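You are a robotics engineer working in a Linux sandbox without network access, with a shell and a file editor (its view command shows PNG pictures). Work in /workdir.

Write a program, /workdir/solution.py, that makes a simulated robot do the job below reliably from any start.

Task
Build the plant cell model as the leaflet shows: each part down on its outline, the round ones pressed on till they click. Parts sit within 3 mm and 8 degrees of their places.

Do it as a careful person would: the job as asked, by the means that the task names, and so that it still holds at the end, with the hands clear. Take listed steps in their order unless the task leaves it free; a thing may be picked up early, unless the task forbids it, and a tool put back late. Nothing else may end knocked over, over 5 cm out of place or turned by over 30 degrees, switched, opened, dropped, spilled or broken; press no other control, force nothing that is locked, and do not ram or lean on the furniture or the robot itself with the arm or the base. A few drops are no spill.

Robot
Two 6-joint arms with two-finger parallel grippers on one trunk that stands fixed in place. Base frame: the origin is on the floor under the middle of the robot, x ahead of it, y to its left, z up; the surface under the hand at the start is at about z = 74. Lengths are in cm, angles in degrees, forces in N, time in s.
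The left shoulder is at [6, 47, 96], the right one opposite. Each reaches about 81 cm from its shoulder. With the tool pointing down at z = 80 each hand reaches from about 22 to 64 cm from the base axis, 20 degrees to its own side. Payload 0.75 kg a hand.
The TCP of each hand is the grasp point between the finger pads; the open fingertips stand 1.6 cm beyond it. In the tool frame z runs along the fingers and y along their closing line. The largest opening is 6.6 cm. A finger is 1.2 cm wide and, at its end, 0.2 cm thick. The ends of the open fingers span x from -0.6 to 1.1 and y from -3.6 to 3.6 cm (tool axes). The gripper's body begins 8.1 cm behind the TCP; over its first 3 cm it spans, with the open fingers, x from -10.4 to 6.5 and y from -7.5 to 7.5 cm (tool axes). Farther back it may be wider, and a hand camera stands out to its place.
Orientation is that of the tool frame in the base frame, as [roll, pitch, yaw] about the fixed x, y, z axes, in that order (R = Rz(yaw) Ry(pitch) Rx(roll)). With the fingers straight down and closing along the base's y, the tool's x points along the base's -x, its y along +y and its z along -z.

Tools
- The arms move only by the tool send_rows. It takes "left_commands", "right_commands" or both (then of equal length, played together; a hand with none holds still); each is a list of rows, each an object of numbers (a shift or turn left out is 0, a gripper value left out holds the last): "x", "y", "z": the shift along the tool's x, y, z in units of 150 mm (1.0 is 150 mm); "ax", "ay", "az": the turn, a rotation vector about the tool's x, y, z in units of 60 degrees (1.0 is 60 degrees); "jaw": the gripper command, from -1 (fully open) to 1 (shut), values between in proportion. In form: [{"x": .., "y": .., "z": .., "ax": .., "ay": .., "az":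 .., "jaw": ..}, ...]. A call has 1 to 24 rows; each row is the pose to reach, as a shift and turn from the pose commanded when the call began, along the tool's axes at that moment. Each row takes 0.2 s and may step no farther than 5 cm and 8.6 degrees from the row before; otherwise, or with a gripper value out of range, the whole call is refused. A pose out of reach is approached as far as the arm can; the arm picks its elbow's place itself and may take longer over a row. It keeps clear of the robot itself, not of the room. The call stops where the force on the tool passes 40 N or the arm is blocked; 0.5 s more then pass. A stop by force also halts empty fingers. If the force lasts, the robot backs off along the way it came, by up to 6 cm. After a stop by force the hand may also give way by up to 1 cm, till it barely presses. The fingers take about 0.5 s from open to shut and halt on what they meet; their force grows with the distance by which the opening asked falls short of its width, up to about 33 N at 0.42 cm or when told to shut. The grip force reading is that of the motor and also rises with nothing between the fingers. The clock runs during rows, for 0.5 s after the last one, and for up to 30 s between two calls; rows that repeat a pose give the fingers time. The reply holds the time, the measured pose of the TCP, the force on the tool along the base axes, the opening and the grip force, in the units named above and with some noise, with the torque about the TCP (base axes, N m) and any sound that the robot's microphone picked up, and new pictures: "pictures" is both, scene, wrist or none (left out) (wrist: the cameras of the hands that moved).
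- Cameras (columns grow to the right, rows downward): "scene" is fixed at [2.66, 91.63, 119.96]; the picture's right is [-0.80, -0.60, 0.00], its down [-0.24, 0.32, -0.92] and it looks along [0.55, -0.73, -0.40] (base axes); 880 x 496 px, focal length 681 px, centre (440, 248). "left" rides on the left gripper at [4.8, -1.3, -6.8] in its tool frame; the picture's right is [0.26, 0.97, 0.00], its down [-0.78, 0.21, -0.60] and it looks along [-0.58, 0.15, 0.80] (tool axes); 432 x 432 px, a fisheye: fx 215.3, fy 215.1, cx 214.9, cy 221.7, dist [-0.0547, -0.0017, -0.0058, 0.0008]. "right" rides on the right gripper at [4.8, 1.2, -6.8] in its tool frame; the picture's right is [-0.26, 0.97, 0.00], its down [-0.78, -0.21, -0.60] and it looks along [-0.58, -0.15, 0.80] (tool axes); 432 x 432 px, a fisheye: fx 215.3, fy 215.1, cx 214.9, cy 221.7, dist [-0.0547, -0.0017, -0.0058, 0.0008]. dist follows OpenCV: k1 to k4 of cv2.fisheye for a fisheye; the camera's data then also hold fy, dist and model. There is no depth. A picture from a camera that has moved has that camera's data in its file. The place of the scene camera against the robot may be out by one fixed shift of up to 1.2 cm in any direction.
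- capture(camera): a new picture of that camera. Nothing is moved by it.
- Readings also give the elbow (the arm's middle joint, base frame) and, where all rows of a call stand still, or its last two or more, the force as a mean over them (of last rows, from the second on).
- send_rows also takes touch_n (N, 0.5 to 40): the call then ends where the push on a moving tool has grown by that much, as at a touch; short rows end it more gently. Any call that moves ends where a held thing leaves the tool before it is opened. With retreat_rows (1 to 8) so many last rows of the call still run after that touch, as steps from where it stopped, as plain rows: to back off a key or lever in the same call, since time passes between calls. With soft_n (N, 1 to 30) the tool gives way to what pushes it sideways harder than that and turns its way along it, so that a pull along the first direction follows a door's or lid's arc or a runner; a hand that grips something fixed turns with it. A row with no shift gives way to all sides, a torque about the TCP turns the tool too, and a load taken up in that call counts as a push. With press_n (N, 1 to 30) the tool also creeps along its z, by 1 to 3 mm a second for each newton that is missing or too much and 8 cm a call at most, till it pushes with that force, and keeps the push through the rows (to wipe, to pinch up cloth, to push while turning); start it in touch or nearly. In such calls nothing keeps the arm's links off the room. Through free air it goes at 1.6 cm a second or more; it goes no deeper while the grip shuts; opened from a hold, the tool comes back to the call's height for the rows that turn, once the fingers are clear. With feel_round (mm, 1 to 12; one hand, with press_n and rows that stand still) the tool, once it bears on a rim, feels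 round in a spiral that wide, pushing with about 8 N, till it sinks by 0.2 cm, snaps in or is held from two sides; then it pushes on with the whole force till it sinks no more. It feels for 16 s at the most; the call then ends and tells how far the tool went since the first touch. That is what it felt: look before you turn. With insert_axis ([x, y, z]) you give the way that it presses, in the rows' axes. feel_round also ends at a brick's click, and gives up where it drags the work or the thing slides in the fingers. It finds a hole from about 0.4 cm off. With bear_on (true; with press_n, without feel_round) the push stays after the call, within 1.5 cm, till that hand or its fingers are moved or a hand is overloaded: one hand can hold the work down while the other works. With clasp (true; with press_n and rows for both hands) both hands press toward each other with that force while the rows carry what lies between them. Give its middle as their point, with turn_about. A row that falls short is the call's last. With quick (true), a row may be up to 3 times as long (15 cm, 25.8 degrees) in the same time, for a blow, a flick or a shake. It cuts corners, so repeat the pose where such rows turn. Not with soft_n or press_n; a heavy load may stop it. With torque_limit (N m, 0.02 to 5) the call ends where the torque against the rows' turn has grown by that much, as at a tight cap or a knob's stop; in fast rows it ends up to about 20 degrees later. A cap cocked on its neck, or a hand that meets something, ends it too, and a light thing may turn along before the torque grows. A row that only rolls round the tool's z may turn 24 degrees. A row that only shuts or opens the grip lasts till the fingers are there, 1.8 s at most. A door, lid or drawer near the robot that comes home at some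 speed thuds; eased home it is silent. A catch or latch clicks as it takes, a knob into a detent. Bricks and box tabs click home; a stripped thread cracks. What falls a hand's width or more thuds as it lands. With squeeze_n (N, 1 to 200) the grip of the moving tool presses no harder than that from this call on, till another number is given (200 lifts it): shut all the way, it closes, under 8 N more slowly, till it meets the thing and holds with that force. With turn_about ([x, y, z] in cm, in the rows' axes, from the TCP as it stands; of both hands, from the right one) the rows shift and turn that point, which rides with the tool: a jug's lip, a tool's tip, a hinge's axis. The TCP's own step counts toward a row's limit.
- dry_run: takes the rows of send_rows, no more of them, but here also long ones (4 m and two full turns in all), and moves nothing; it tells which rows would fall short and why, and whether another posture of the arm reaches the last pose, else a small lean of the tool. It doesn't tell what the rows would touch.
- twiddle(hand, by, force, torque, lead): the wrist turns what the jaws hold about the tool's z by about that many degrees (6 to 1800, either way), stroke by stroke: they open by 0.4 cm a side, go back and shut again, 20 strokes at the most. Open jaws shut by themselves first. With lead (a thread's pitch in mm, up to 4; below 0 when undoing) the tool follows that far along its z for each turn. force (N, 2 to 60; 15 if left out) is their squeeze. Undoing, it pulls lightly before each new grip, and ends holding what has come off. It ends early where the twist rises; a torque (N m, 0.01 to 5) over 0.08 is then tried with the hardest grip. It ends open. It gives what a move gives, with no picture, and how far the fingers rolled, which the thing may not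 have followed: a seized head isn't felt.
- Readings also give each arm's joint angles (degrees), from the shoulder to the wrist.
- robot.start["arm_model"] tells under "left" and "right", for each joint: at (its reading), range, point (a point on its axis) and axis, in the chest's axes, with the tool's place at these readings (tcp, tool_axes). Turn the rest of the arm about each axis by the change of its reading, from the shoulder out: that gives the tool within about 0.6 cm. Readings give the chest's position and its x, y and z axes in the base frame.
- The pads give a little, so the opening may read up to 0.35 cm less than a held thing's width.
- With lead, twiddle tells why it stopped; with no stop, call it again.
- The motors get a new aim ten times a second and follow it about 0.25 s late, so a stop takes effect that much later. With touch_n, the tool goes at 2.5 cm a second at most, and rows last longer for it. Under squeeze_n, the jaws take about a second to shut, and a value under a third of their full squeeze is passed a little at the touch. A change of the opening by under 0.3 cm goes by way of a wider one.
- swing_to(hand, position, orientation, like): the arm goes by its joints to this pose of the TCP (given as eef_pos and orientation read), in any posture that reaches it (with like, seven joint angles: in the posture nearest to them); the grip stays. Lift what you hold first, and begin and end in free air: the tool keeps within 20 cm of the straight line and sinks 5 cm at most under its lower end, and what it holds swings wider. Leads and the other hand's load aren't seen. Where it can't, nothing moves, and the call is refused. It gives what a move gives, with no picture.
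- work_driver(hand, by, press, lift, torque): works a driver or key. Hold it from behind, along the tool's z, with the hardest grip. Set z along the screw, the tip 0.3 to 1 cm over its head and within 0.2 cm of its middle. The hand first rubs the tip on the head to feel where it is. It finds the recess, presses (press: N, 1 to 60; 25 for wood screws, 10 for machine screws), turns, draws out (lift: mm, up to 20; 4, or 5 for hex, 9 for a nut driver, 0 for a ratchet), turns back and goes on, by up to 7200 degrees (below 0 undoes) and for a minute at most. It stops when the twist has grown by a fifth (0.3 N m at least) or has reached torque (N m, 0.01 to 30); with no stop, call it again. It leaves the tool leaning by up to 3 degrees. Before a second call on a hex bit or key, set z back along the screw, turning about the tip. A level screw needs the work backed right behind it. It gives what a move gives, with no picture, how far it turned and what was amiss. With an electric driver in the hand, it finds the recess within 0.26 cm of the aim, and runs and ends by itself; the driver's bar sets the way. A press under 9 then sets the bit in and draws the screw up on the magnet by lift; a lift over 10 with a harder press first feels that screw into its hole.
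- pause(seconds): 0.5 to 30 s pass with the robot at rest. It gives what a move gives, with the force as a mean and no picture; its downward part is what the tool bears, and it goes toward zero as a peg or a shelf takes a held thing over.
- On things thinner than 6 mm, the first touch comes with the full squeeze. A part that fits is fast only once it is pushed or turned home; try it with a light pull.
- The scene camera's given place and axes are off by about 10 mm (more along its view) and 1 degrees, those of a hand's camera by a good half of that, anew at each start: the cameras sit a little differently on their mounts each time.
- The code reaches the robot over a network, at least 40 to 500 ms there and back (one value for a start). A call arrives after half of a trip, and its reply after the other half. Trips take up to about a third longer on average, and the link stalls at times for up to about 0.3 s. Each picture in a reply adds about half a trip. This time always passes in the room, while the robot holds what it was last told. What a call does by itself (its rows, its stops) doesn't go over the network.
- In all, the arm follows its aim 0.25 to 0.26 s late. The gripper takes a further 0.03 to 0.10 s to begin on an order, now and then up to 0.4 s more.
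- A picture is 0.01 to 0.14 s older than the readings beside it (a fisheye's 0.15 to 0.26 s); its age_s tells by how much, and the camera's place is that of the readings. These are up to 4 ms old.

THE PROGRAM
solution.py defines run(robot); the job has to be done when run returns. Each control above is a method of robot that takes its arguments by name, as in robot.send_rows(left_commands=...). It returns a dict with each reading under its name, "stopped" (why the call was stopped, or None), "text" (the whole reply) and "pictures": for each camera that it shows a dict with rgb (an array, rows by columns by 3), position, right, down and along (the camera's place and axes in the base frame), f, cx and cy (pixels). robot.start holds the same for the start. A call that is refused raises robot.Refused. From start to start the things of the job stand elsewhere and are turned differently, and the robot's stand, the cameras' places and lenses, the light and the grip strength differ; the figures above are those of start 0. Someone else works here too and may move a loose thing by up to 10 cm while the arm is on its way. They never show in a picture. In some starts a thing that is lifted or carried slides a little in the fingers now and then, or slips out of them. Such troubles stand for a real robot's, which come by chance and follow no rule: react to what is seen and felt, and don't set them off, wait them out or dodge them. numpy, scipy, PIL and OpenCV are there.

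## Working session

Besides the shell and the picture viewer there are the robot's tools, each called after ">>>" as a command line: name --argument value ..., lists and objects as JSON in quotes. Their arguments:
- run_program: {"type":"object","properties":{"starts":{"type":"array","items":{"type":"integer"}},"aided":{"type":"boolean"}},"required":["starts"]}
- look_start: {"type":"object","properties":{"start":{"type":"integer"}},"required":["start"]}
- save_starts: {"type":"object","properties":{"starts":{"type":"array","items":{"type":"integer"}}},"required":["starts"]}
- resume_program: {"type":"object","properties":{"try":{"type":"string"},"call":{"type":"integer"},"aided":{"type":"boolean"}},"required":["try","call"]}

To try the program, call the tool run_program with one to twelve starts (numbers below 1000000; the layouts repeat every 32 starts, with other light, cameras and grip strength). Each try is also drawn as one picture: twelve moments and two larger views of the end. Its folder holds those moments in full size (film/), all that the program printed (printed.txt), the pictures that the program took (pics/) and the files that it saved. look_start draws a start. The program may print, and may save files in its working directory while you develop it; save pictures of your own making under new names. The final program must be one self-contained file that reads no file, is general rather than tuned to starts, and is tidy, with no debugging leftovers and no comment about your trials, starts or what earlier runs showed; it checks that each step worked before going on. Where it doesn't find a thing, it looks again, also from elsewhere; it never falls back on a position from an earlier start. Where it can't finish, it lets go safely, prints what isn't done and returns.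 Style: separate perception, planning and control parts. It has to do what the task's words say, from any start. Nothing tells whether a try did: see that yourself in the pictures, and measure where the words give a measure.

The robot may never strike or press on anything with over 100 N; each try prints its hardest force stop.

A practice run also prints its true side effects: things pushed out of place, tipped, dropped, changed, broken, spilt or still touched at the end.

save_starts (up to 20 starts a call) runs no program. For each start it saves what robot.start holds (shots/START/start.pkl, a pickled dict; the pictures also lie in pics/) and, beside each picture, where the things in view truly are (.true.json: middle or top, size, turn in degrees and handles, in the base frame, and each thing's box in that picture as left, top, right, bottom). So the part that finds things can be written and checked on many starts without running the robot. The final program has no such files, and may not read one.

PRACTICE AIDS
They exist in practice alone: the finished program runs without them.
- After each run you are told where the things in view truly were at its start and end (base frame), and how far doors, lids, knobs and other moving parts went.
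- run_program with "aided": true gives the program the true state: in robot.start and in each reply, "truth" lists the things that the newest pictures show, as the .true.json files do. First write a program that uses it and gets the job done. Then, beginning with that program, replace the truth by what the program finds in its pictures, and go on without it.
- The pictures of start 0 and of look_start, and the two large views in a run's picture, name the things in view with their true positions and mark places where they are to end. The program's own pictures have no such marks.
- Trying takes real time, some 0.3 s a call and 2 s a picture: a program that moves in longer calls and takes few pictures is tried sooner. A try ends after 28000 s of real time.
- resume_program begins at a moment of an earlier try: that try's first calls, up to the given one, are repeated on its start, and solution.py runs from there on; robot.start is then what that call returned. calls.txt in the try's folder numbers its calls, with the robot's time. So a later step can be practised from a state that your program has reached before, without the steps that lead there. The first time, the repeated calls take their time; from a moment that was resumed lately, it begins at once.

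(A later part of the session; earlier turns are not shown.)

>>> run_program --starts '[11,12,4,2]' --aided true

```text
start 11: the program ran to its end; ended at 671 s after 403 calls; force stops 0; side effects: none; picture: runs/008_start11/film.png
truly, at the start (base frame, cm): cell base middle [39.7, -1.0, 75.3], turned -90.0 degrees; blue vacuole middle [57.0, -36.5, 75.9], turned -5.0 degrees; green chloroplast middle [55.2, -23.6, 75.5], turned -143.0 degrees; green chloroplast middle [52.1, 19.0, 75.5], turned -157.0 degrees; green chloroplast middle [49.3, -19.6, 74.9], turned -10.0 degrees; orange mitochondrion middle [42.1, 21.1, 75.5], turned -165.0 degrees; orange mitochondrion middle [48.0, -47.8, 74.9], turned 165.0 degrees; orange mitochondrion middle [49.2, 32.1, 75.5], turned 80.0 degrees; pink golgi body middle [24.6, -33.4, 74.9], turned 175.0 degrees; teal reticulum middle [43.4, 33.2, 75.5], turned -70.0 degrees; yellow reticulum middle [42.0, 46.5, 74.9], turned 117.0 degrees; purple nucleus middle [60.6, 34.9, 76.0], turned 92.0 degrees; red vesicle middle [49.2, -26.3, 75.5], turned -90.0 degrees; white starch grain middle [66.8, -31.7, 75.0], turned 108.0 degrees; black nucleolus middle [46.9, 20.6, 75.4], turned -43.0 degrees; parts board middle [52.0, 27.5, 74.5], turned -90.0 degrees
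truly, at the end (base frame, cm): cell base middle [39.6, -1.0, 75.3], turned -90.0 degrees; blue vacuole middle [57.0, -36.0, 75.9], turned -6.0 degrees; green chloroplast middle [46.2, -8.8, 76.9], turned -104.0 degrees; green chloroplast middle [47.0, 3.2, 76.9], turned 98.0 degrees; green chloroplast middle [39.6, -12.3, 76.9], turned 0.0 degrees; orange mitochondrion middle [46.7, 9.0, 76.9], turned -60.0 degrees; orange mitochondrion middle [32.8, -8.2, 76.9], turned -102.0 degrees; orange mitochondrion middle [46.0, -2.8, 76.9], turned -70.0 degrees; pink golgi body middle [33.0, -1.8, 76.9], turned 100.0 degrees; teal reticulum middle [36.6, 8.0, 77.4], turned -94.0 degrees; yellow reticulum middle [31.8, 5.6, 76.9], turned 90.0 degrees; purple nucleus middle [40.7, 8.5, 78.0], turned 26.0 degrees; red vesicle middle [35.4, 2.4, 76.9], turned 106.0 degrees; red vesicle middle [34.1, -12.0, 76.9], turned -165.0 degrees; white starch grain middle [43.2, 2.6, 77.0], turned -147.0 degrees; black nucleolus middle [46.8, 20.6, 75.4], turned -43.0 degrees
Not done: the fingers didn't get round the nucleus

start 12: the program ran to its end; ended at 325 s after 162 calls; force stops 0; side effects: none; picture: runs/008_start12/film.png
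truly, at the start (base frame, cm): cell base middle [52.5, 3.4, 75.3], turned -92.0 degrees; blue vacuole middle [55.9, -40.7, 75.3], turned -2.0 degrees; green chloroplast middle [29.9, -32.0, 74.9], turned 31.0 degrees; green chloroplast middle [30.2, 13.1, 74.9], turned 131.0 degrees; green chloroplast middle [57.3, -25.1, 75.5], turned 78.0 degrees; orange mitochondrion middle [28.2, 25.0, 74.9], turned -167.0 degrees; orange mitochondrion middle [44.1, -40.4, 74.9], turned -156.0 degrees; orange mitochondrion middle [54.9, 40.1, 75.5], turned 50.0 degrees; pink golgi body middle [55.1, -33.9, 75.5], turned 4.0 degrees; teal reticulum middle [57.1, 30.2, 75.5], turned 119.0 degrees; yellow reticulum middle [42.1, 26.7, 75.5], turned 83.0 degrees; purple nucleus middle [67.0, 32.4, 75.4], turned -168.0 degrees; red vesicle middle [34.3, 35.6, 74.9], turned 71.0 degrees; red vesicle middle [60.0, -17.3, 75.5], turned 173.0 degrees; white starch grain middle [31.0, 4.7, 75.0], turned -31.0 degrees; black nucleolus middle [47.3, 33.5, 75.4], turned 50.0 degrees
truly, at the end (base frame, cm): cell base middle [45.6, 4.0, 75.3], turned -91.0 degrees; blue vacuole middle [55.9, -40.7, 75.3], turned -2.0 degrees; green chloroplast middle [29.9, -32.0, 74.9], turned 31.0 degrees; green chloroplast middle [30.2, 13.1, 74.9], turned 131.0 degrees; green chloroplast middle [57.3, -25.5, 75.5], turned 77.0 degrees; orange mitochondrion middle [28.2, 25.0, 74.9], turned -167.0 degrees; orange mitochondrion middle [44.1, -40.4, 74.9], turned -156.0 degrees; orange mitochondrion middle [54.9, 40.1, 75.5], turned 50.0 degrees; pink golgi body middle [55.1, -34.2, 75.5], turned 4.0 degrees; teal reticulum middle [57.1, 30.2, 75.5], turned 119.0 degrees; yellow reticulum middle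 [42.1, 26.7, 75.5], turned 83.0 degrees; purple nucleus middle [67.0, 32.4, 75.4], turned -168.0 degrees; red vesicle middle [41.5, 7.5, 76.9], turned 96.0 degrees; red vesicle middle [40.9, -18.9, 75.5], turned -170.0 degrees; white starch grain middle [49.3, 7.5, 77.0], turned -16.0 degrees; black nucleolus middle [47.3, 33.5, 75.4], turned 50.0 degrees
Not done: the fingers didn't get round the vesicle

start 4: the program ran to its end; ended at 925 s after 532 calls; force stops 2, the hardest at 49 N; side effects: none; picture: runs/008_start4/film.png
truly, at the start (base frame, cm): cell base middle [51.0, -7.0, 75.3], turned -90.0 degrees; blue vacuole middle [61.0, -39.8, 75.9], turned -88.0 degrees; green chloroplast middle [31.4, -37.8, 74.9], turned -11.0 degrees; green chloroplast middle [51.9, 25.9, 75.5], turned 119.0 degrees; green chloroplast middle [35.0, -18.5, 74.9], turned -126.0 degrees; orange mitochondrion middle [33.6, 18.8, 74.9], turned -99.0 degrees; orange mitochondrion middle [29.5, -30.6, 74.9], turned -99.0 degrees; orange mitochondrion middle [44.6, 14.6, 75.5], turned 132.0 degrees; pink golgi body middle [40.7, -50.7, 74.9], turned 15.0 degrees; teal reticulum middle [43.3, 27.1, 75.5], turned -88.0 degrees; yellow reticulum middle [29.9, 11.5, 74.9], turned 53.0 degrees; purple nucleus middle [60.4, 24.7, 76.0], turned 126.0 degrees; red vesicle middle [48.2, 31.6, 75.5], turned -170.0 degrees; red vesicle middle [65.5, -22.0, 74.9], turned 92.0 degrees; white starch grain middle [52.4, -27.6, 75.6], turned -48.0 degrees; black nucleolus middle [47.1, 24.2, 75.4], turned 152.0 degrees
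truly, at the end (base frame, cm): cell base middle [34.9, -7.4, 75.3], turned -91.0 degrees; blue vacuole middle [61.6, -38.3, 75.9], turned -88.0 degrees; green chloroplast middle [41.4, -15.3, 76.9], turned 75.0 degrees; green chloroplast middle [42.5, -3.3, 76.9], turned 97.0 degrees; green chloroplast middle [34.7, -18.7, 76.9], turned 180.0 degrees; orange mitochondrion middle [41.3, -9.3, 76.9], turned -71.0 degrees; orange mitochondrion middle [28.0, -14.5, 76.9], turned -104.0 degrees; orange mitochondrion middle [42.3, 2.5, 76.9], turned 119.0 degrees; pink golgi body middle [28.3, -8.1, 76.9], turned 100.0 degrees; teal reticulum middle [31.5, 1.4, 76.9], turned -98.0 degrees; yellow reticulum middle [27.4, -0.7, 76.9], turned -91.0 degrees; purple nucleus middle [38.2, 1.1, 77.9], turned 75.0 degrees; red vesicle middle [30.8, -3.9, 76.9], turned -21.0 degrees; red vesicle middle [29.3, -18.3, 77.0], turned -36.0 degrees; white starch grain middle [38.6, -3.9, 77.0], turned -118.0 degrees; black nucleolus middle [47.5, 23.8, 75.4], turned 153.0 degrees
Not done: the fingers didn't get round the nucleus

start 2: the program ran to its end; ended at 396 s after 190 calls; force stops 2, the hardest at 40 N; side effects: none; picture: runs/008_start2/film.png
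truly, at the start (base frame, cm): cell base middle [47.6, 2.6, 75.3], turned -176.0 degrees; blue vacuole middle [55.4, -31.5, 75.9], turned -9.0 degrees; green chloroplast middle [38.9, -40.1, 74.9], turned -137.0 degrees; green chloroplast middle [35.2, 21.7, 74.9], turned 142.0 degrees; green chloroplast middle [35.1, -13.9, 74.9], turned 156.0 degrees; orange mitochondrion middle [56.6, 43.9, 74.9], turned 6.0 degrees; orange mitochondrion middle [47.8, -42.7, 74.9], turned -64.0 degrees; orange mitochondrion middle [68.4, 37.4, 74.9], turned -102.0 degrees; pink golgi body middle [47.6, -13.2, 74.9], turned 17.0 degrees; teal reticulum middle [52.4, 36.4, 75.5], turned 57.0 degrees; yellow reticulum middle [37.1, 40.0, 74.9], turned -130.0 degrees; purple nucleus middle [55.3, 26.4, 76.0], turned -105.0 degrees; red vesicle middle [54.4, 18.5, 74.9], turned 18.0 degrees; red vesicle middle [33.9, -20.0, 74.9], turned -175.0 degrees; white starch grain middle [37.0, -34.4, 75.0], turned 109.0 degrees; black nucleolus middle [43.7, 35.0, 75.4], turned -88.0 degrees
truly, at the end (base frame, cm): cell base middle [40.0, 2.9, 75.3], turned -177.0 degrees; blue vacuole middle [55.5, -31.5, 75.9], turned -9.0 degrees; green chloroplast middle [38.9, -40.1, 74.9], turned -137.0 degrees; green chloroplast middle [35.2, 21.7, 74.9], turned 142.0 degrees; green chloroplast middle [35.1, -13.9, 74.9], turned 156.0 degrees; orange mitochondrion middle [56.6, 43.9, 74.9], turned 6.0 degrees; orange mitochondrion middle [47.8, -42.7, 74.9], turned -64.0 degrees; orange mitochondrion middle [68.4, 37.4, 74.9], turned -102.0 degrees; pink golgi body middle [47.6, -13.2, 74.9], turned 17.0 degrees; teal reticulum middle [52.4, 36.4, 75.5], turned 57.0 degrees; yellow reticulum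 middle [37.1, 40.0, 74.9], turned -130.0 degrees; purple nucleus middle [55.3, 26.4, 76.0], turned -105.0 degrees; red vesicle middle [54.4, 18.5, 74.9], turned 18.0 degrees; red vesicle middle [33.9, -20.0, 74.9], turned -175.0 degrees; white starch grain middle [36.8, 5.5, 77.0], turned -5.0 degrees; black nucleolus middle [43.7, 35.0, 75.4], turned -88.0 degrees
Not done: the starch grain is out of reach
```

```bash
cd /workdir; ls; ls src dev runs; wc -l src/*; cat mk.sh
```

```text
dev
final.py
mk.sh
pics
runs
shots
solution.py
src
start0
v
dev:
ba.py
ba1.pkl
ba2.pkl
ba2.py
cal.pkl
col.py
devlib.py
e1.py
e2.py
e3.py
e4.py
fing.pkl
fing.py
g0.py
items.pkl
lay.py
load.py
mont.py
p1.py
p10.py
p2.py
p3.py
p4.pkl
p4.py
p5.py
p6.py
p7.py
p8.py
p9.py
q1.py
show.py
t1.py
t2.py
t3.py
t4.py
terr.pkl
trace.py
xlib.py

runs:
002_start1
003_start1
004_start1
005_start11
005_start3
005_start35
006_start11
007_start0
007_start10
007_start14
007_start15
007_start2
007_start3
007_start6
007_start9
008_start11
008_start12
008_start2
008_start4

src:
00_head.py
10_kit.py
20_geom.py
30_view.py
32_base.py
34_part.py
36_find.py
38_terrain.py
40_bench.py
50_kin.py
60_plan.py
70_arm.py
80_skills.py
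90_main.py
   12 src/00_head.py
   88 src/10_kit.py
  133 src/20_geom.py
  181 src/30_view.py
  143 src/32_base.py
  125 src/34_part.py
  157 src/36_find.py
   76 src/38_terrain.py
   57 src/40_bench.py
  137 src/50_kin.py
  313 src/60_plan.py
  147 src/70_arm.py
  302 src/80_skills.py
   69 src/90_main.py
 1940 total
#!/bin/bash
cd /workdir; for f in src/*.py; do python3 -c "import sys;print(open('$f').read().strip()+'\n\n')"; done | python3 -c "import sys;print(sys.stdin.read().strip())" > final.py
if [ "$1" = final ]; then cp final.py solution.py; else cat final.py dev/trace.py $1 > solution.py; fi
python3 -c "exec(open('solution.py').read())" && wc -l solution.py
```

```bash
cd /workdir; cat src/00_head.py src/10_kit.py src/20_geom.py src/30_view.py
```

```text
"""Builds the plant cell model. Lengths are in cm, angles in degrees, forces in N."""
import itertools
from dataclasses import dataclass, field, replace
from functools import cached_property

import cv2
import numpy as np
from scipy.ndimage import gaussian_filter1d, uniform_filter1d
from scipy.optimize import least_squares, linear_sum_assignment
from scipy.spatial.transform import Rotation


# ======================================================================
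# The kit, as the leaflet shows it
# ======================================================================

@dataclass(frozen=True)
class Kind:
    """A kind of part. Its tint (redness and blueness against wood) runs from deep to pale with the glare on it."""
    name: str
    length: float
    width: float
    height: float
    dome: float
    ink: tuple
    deep: tuple
    pale: tuple
    brightness: tuple = (-1.6, 1.0)
    plate: tuple = ()

    @property
    def round(self):
        return self.length == self.width

    @property
    def tint(self):
        return np.r_[np.add(self.deep, self.pale) / 2, 0.12 * sum(self.brightness) * (self.dome > 0)]

    @property
    def grip_height(self):
        """How far above the part's foot the fingertips should stay."""
        return 0.3 if self.dome else 0.7 if self.plate else 0.45

    @property
    def power(self):
        return 2.0 if self.round else 2.55


STARCH = Kind("starch grain", 2.2, 2.2, 2.04, 1.05, (225, 222, 195), (-0.1, 0.15), (-0.17, 0.28), (-0.4, 1.0))
VESICLE = Kind("vesicle", 1.6, 1.6, 1.84, 0.73, (175, 55, 40), (0.82, 0.12), (0.64, -0.06))
YELLOW = Kind("yellow reticulum", 4.4, 1.9, 1.73, 0, (220, 185, 55), (0.06, -1.1), (-0.02, -0.28))
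TEAL = Kind("teal reticulum", 5.7, 2.2, 1.79, 0, (45, 120, 110), (-0.85, 0.26), (-0.52, 0.27))
GOLGI = Kind("golgi body", 4.7, 2.7, 1.8, 0, (210, 115, 130), (0.33, 0.43), (0.13, 0.44))
MITO = Kind("mitochondrion", 3.3, 1.7, 1.72, 0, (215, 125, 45), (0.42, -0.62), (0.07, 0.04))
CHLORO = Kind("chloroplast", 4.0, 2.1, 1.72, 0, (70, 135, 50), (-0.8, -0.45), (-0.48, 0.04))
NUCLEUS = Kind("nucleus", 5.0, 5.0, 2.2, 0, (110, 65, 125), (0.12, 0.75), (-0.04, 0.57), plate=(0.47, 0.3))
NUCLEOLUS = Kind("nucleolus", 1.8, 1.8, 1.76, 0.82, (30, 25, 35), (0.02, 0.16), (-0.05, 0.37), (-2.5, -0.6))
VACUOLE = Kind("vacuole", 9.6, 5.2, 2.57, 0, (85, 140, 180), (-0.62, 0.56), (-0.42, 0.45), plate=(0.46, 0.15))
KINDS = (STARCH, VESICLE, YELLOW, TEAL, GOLGI, MITO, CHLORO, NUCLEUS, NUCLEOLUS, VACUOLE)


@dataclass(frozen=True)
class Slot:
    """A part's place in the frame of the cell base's floor."""
    step: int
    kind: Kind
    x: float
    y: float
    yaw: float = 0.0
    z: float = 0.0

    @property
    def pose(self):
        return level_frame(self.x, self.y, self.z, self.yaw)


SLOTS = (
    Slot(2, STARCH, -3.6, 3.6), Slot(2, VESICLE, -3.4, -4.2), Slot(2, VESICLE, 11.0, -5.5),
    Slot(3, YELLOW, -6.6, -7.7), Slot(3, TEAL, -8.8, -3.6, -8),
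    Slot(4, GOLGI, 0.8, -6.6, 10),
    Slot(5, MITO, -10.0, 7.2, 30), Slot(5, MITO, 1.8, 6.4, 20), Slot(5, MITO, 7.2, -6.8, -12),
    Slot(6, CHLORO, -4.2, 7.5, 8), Slot(6, CHLORO, 7.8, 6.6, -15), Slot(6, CHLORO, 11.3, 0.0, 90),
    Slot(7, NUCLEUS, -8.6, 1.8),
    Slot(8, NUCLEOLUS, -8.6, 1.8, z=NUCLEUS.height),
    Slot(9, VACUOLE, 3.2, 0.0),
)

BASE_HALF = (15.0, 11.0)
BASE_CORNER = 3.05
RIM_WIDTH = 0.91
RIM_HEIGHT = 0.59
PEG_HEIGHT = 0.7
FLOOR_HEIGHT = 2.0
FLOOR_COLOUR = np.array([212.0, 210.0, 145.0])
TABLE_Z = 74.0
FLOOR_Z = TABLE_Z + FLOOR_HEIGHT
WIDEST_GAP = 6.6
GRIP_POINT = np.array([0.3, 0.0, 1.0])


# ======================================================================
# Geometry
# ======================================================================

def turn(vector):
    """Rotation matrix of a rotation vector in degrees."""
    return cv2.Rodrigues(np.radians(np.asarray(vector, float)))[0]


def turn_of(matrix):
    """Rotation vector, in degrees, of a rotation matrix."""
    return Rotation.from_matrix(matrix[:3, :3]).as_rotvec(degrees=True)


def frame(place=(0, 0, 0), axes=np.eye(3)):
    """A pose as a 4 x 4 matrix, or a stack of them."""
    pose = np.zeros(np.broadcast_shapes(np.shape(place)[:-1], np.shape(axes)[:-2]) + (4, 4))
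    pose[..., :3, :3], pose[..., :3, 3], pose[..., 3, 3] = axes, place, 1
    return pose


def level_axes(yaw):
    c, s = np.cos(np.radians(yaw)), np.sin(np.radians(yaw))
    return np.stack([c, -s, 0 * c, s, c, 0 * c, 0 * c, 0 * c, 1 + 0 * c], -1).reshape(np.shape(yaw) + (3, 3))


def level_frame(x, y, z, yaw):
    return frame((x, y, z), level_axes(yaw))


def levelled(pose, z):
    return level_frame(*pose[:2, 3], z, yaw_of(pose))


def twist(step):
    """Pose of six numbers: a shift and a rotation vector."""
    return frame(step[:3], turn(step[3:]))


def twist_of(pose):
    return np.r_[pose[:3, 3], turn_of(pose)]


def inverse(pose):
    axes = np.swapaxes(pose[..., :3, :3], -1, -2)
    return frame(-(axes @ pose[..., :3, 3:])[..., 0], axes)


def carry(pose, points):
    return np.asarray(points, float) @ pose[:3, :3].T + pose[:3, 3]


def shifted(pose, shift):
    return frame(pose[..., :3, 3] + shift, pose[..., :3, :3])


def raised(pose, height):
    return shifted(pose, (0, 0, height))


def apart(first, second):
    """The distance between two poses, seen from above."""
    return np.linalg.norm(first[..., :2, 3] - second[..., :2, 3], axis=-1)


def unit(vectors):
    return vectors / (np.linalg.norm(vectors, axis=-1, keepdims=True) + 1e-12)


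def wrap(angle, period=360.0):
    return (angle + period / 2) % period - period / 2


def bearing(vector):
    return np.degrees(np.arctan2(vector[1], vector[0]))


def yaw_of(pose):
    return bearing(pose[:2, 0])


def lean_of(pose):
    return np.degrees(np.arccos(np.clip(pose[..., 2, 2], -1, 1)))


def heading_vector(heading):
    return level_axes(heading)[..., 0]


def tool_axes(heading, tilt=0.0):
    """Fingers down, camera looking toward heading; a tilt points the fingers that way too."""
    c, s = np.cos(np.radians(tilt)), np.sin(np.radians(tilt))
    tilted = np.stack([-c, 0 * c, s, 0 * c, 1 + 0 * c, 0 * c, -s, 0 * c, -c], -1)
    return level_axes(heading) @ tilted.reshape(np.shape(tilt) + (3, 3))


def tilt_of(tool):
    return 180 - lean_of(tool)


def oval(half_length, half_width, power, count):
    """Evenly spaced points and unit tangents of a superellipse, counter-clockwise."""
    angle = np.linspace(0, 2 * np.pi, 720, endpoint=False)
    c, s = np.cos(angle), np.sin(angle)
    radius = (abs(c) ** power + abs(s) ** power) ** (-1 / power)
    points = np.c_[half_length * radius * c, half_width * radius * s, 0 * c]
    along = np.r_[0, np.cumsum(np.linalg.norm(np.diff(points, axis=0), axis=1))]
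    index = np.searchsorted(along, np.linspace(0, along[-1], count, endpoint=False))
    return points[index], unit(points[(index + 1) % 720] - points[index - 1])


def octagon(half_length, half_width, corner):
    a, b, c = half_length, half_width, corner
    return np.array([[a, b - c], [a - c, b], [c - a, b], [-a, b - c],
                     [-a, c - b], [c - a, -b], [a - c, -b], [a, c - b]])


def lattice(reach, step, axes):
    """Shifts on a grid spanned by the given axes."""
    steps = np.arange(-round(reach / step), round(reach / step) + 1) * step
    return np.stack(np.meshgrid(*[steps] * len(axes)), -1).reshape(-1, len(axes)) @ np.asarray(axes, float)


def base_corners(base):
    return carry(base, np.c_[octagon(*BASE_HALF, BASE_CORNER), np.zeros(8)])


def off_base(base, points):
    """How far outside the cell base's edge each point is, seen from above; below 0 within it."""
    x, y = np.moveaxis(abs(carry(inverse(base), points)[..., :2]) - BASE_HALF, -1, 0)
    return np.maximum(np.maximum(x, y), (x + y + BASE_CORNER) / np.sqrt(2))


# ======================================================================
# Perception: pictures
# ======================================================================

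class Lens:
    """A hand camera's fisheye, between camera axes and pixels."""

    def __init__(self, picture):
        self.focal = np.array([picture["f"], picture.get("fy", picture["f"])])
        self.centre = np.array([picture["cx"], picture["cy"]])
        self.dist = np.asarray(picture["dist"], float)
        self.height, self.width = picture["rgb"].shape[:2]
        columns, rows = np.meshgrid(np.arange(self.width), np.arange(self.height))
        self.all_rays = self.rays(np.stack([columns, rows], -1)).astype(np.float32)
        self.field = self.in_field(np.stack([columns, rows], -1))

    def in_field(self, pixels):
        return np.hypot(pixels[..., 0] - self.width / 2, pixels[..., 1] - self.height / 2) < self.width / 2 - 7

    def _stretch(self, angle):
        square, k = angle * angle, self.dist
        return 1 + square * (k[0] + square * (k[1] + square * (k[2] + square * k[3])))

    def pixels(self, points):
        across = np.hypot(points[..., 0], points[..., 1]) + 1e-12
        angle = np.minimum(np.arctan2(across, points[..., 2]), 1.7)
        return points[..., :2] * (angle * self._stretch(angle) / across)[..., None] * self.focal + self.centre

    def rays(self, pixels):
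        flat = (np.asarray(pixels, float) - self.centre) / self.focal
        radius = np.linalg.norm(flat, axis=-1) + 1e-12
        angle = radius
        for _ in range(8):
            angle = np.minimum(radius / self._stretch(angle), 1.7)
        return np.concatenate([flat * (np.sin(angle) / radius)[..., None], np.cos(angle)[..., None]], -1)


class Fingers:
    """The two wedge-shaped fingers as a hand's camera sees them."""

    TIP = 1.6

    def __init__(self, mount, gap):
        self.mount, self.gap = mount, gap

    def hide(self, points, margin=0.08):
        """Whether a finger is in front of each point given in the camera's axes."""
        normals = np.array([[0, 0, 1], [-1, 0, 0.36], [1, 0, 0.2], [0, -1, -0.1], [0, 1, 0.44]], np.float32)
        bounds = self.TIP * normals[:, 2] + (0, 0.17, 0.82, -self.gap / 2, self.gap / 2 + 0.18) + margin
        hidden = False
        for side in (1, -1):
            faces = normals * (1, side, 1)
            room = (bounds - faces @ self.mount[:3, 3]).astype(np.float32)
            rate = points @ (faces @ self.mount[:3, :3]).T.astype(np.float32) + 1e-9
            enter = np.where(rate < 0, room / rate, 0).max(-1)
            leave = np.where(rate > 0, room / rate, 1).min(-1)
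            hidden = hidden | (np.maximum(enter, 0) < np.minimum(leave, 1))
        return hidden


class View:
    """One picture of a hand's camera, with the best known poses of that camera and of the cell base."""

    WOOD = np.array([0.23, -0.42, 4.75], np.float32)
    FLOOR_TINT = np.array([-0.2, 0.07, 0.3], np.float32)

    def __init__(self, rgb, lens, pose, fingers, base):
        self.rgb = rgb.astype(np.float32)
        self.log = np.log(self.rgb + 8)
        self.lens, self.pose, self.fingers, self.base = lens, pose, fingers, base
        self.clear = lens.field & ~fingers.hide(30 * lens.all_rays)

    @cached_property
    def tint(self):
        """Each pixel's redness, blueness and brightness against the wood, whatever the camera's white balance."""
        red, green, blue = np.moveaxis(self.log, -1, 0)
        tint = np.stack([red - green, blue - green, self.log.mean(-1)], -1) - self.WOOD
        pixels = 4 * np.argwhere(self.clear[::4, ::4])
        on_floor = off_base(self.base, self.on_plane(pixels[:, ::-1], FLOOR_Z)) < 0
        misses = tint[tuple(pixels.T)] - on_floor[:, None] * self.FLOOR_TINT
        cast = np.zeros(3, np.float32)
        for spread in (0.15, 0.1, 0.07, 0.05, 0.05):
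            weights = np.exp(-0.5 * np.square((misses - cast) / (spread, 1.5 * spread, 0.5)).sum(1)) + 1e-9
            cast = (weights @ misses / weights.sum()).astype(np.float32)
        return tint - cast

    @cached_property
    def grain(self):
        """The edges' directions as vectors at twice their angle, about 1 long on any clear edge."""
        smooth = cv2.GaussianBlur(self.log, (0, 0), 0.9)
        right, down = (cv2.Sobel(smooth, cv2.CV_32F, *order, scale=0.125) for order in ((1, 0), (0, 1)))
        right, down = (slope - 0.55 * slope.mean(-1, keepdims=True) for slope in (right, down))
        xx, xy, yy = (right * right).sum(-1), (right * down).sum(-1), (down * down).sum(-1)
        return np.stack([xx - yy, 2 * xy], -1) / (xx + yy + 0.022 ** 2)[..., None]

    def colouring(self, kind):
        """From 0 to 1: how far each pixel's tint has gone from the wood's toward that of a kind of part."""
        wanted = kind.tint.astype(np.float32)
        return np.clip(self.tint @ wanted / (wanted @ wanted), 0, 1) * self.clear

    def edginess(self, pixels, normals):
        """From -1 to 1: how plainly an edge with that normal runs through each pixel."""
        grain = sample(self.grain, pixels.reshape(-1, pixels.shape[-2], 2)).reshape(pixels.shape)
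        return grain[..., 0] * (normals[:, 0] ** 2 - normals[:, 1] ** 2) + grain[..., 1] * 2 * normals.prod(1)

    def pixels(self, points):
        return self.lens.pixels(carry(inverse(self.pose), points))

    def on_plane(self, pixels, height):
        rays = self.lens.rays(pixels) @ self.pose[:3, :3].T
        return self.pose[:3, 3] + rays * ((height - self.pose[2, 3]) / np.minimum(rays[..., 2], -1e-3))[..., None]

    def is_clear(self, pixels):
        index = np.round(pixels).astype(int)
        return self.clear[np.clip(index[..., 1], 0, self.lens.height - 1),
                          np.clip(index[..., 0], 0, self.lens.width - 1)]

    def from_above(self, image, points):
        """One of the view's images at a grid of points in the room, and where they are seen."""
        pixels = self.pixels(points)
        return sample(image, pixels), self.is_clear(pixels)


def level_grid(middle, half, height, scale):
    """Points of a level square, scale to the cm: columns run along x, rows along y."""
    steps = np.arange(-round(half * scale), round(half * scale) + 1) / scale
    x, y = np.meshgrid(middle[0] + steps, middle[1] + steps)
    return np.stack([x, y, np.full_like(x, height)], -1)


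def sample(image, pixels):
    pixels = pixels.astype(np.float32)
    return cv2.remap(image, pixels[..., 0], pixels[..., 1], cv2.INTER_LINEAR, borderMode=cv2.BORDER_REPLICATE)


def profiles(image, pixels, normals, offsets):
    """Picture values along each normal, averaged over three parallel lines."""
    lines = pixels[:, None] + offsets[None, :, None] * normals[:, None]
    sideways = np.c_[-normals[:, 1], normals[:, 0]][:, None]
    return sum(sample(image, lines + k * sideways) for k in (-1, 0, 1)) / 3


def peak_near(response, index):
    """Sub-sample place of the maximum of each row next to index."""
    rows = np.arange(len(index))
    index = np.clip(index, 3, response.shape[1] - 4)
    index = index - 2 + np.argmax(np.stack([response[rows, index + k] for k in range(-2, 3)], 1), 1)
    before, here, after = (response[rows, index + k] for k in (-1, 0, 1))
    return index + np.clip(0.5 * (before - after) / np.minimum(before - 2 * here + after, -1e-9), -1, 1)


def edge_normals(lens, pose, points, tangents):
    """Pixels of a model's edge points and the edges' normals in the picture."""
    pixels = lens.pixels(carry(pose, points))
    along = unit(lens.pixels(carry(pose, points + 0.01 * tangents)) - pixels)
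    return pixels, np.c_[-along[:, 1], along[:, 0]]


def edge_gradients(lens, pose, points, normals):
    """Pixels of model points, and how they move along their normals with a twist of the model."""
    seen = carry(pose, points)
    pixels = lens.pixels(seen)
    slope = np.stack([((lens.pixels(seen + 1e-3 * axis) - pixels) * normals).sum(1) * 1e3
                      for axis in pose[:3, :3].T], 1)
    return pixels, np.c_[slope, np.radians(np.cross(points, slope))]


def fit_edges(lens, pose, points, normals, found, scale, guess, spread, weights=1.0):
    """Robustly fits a model's pose in the camera to found edge pixels, held to a guess within a spread."""
    prior = np.diag(1 / np.square(spread))
    information, misses = prior, np.zeros(0)
    for _ in range(4 if len(points) else 0):
        pixels, jacobian = edge_gradients(lens, pose, points, normals)
        misses = ((found - pixels) * normals).sum(1)
        trust = weights / (1 + np.square(misses / scale)) ** 2 / scale ** 2
        information = jacobian.T @ (jacobian * trust[:, None]) + prior
        pull = jacobian.T @ (trust * misses) + prior @ twist_of(inverse(pose) @ guess)
        pose = pose @ twist(np.linalg.solve(information, pull))
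    return pose, misses, information
```

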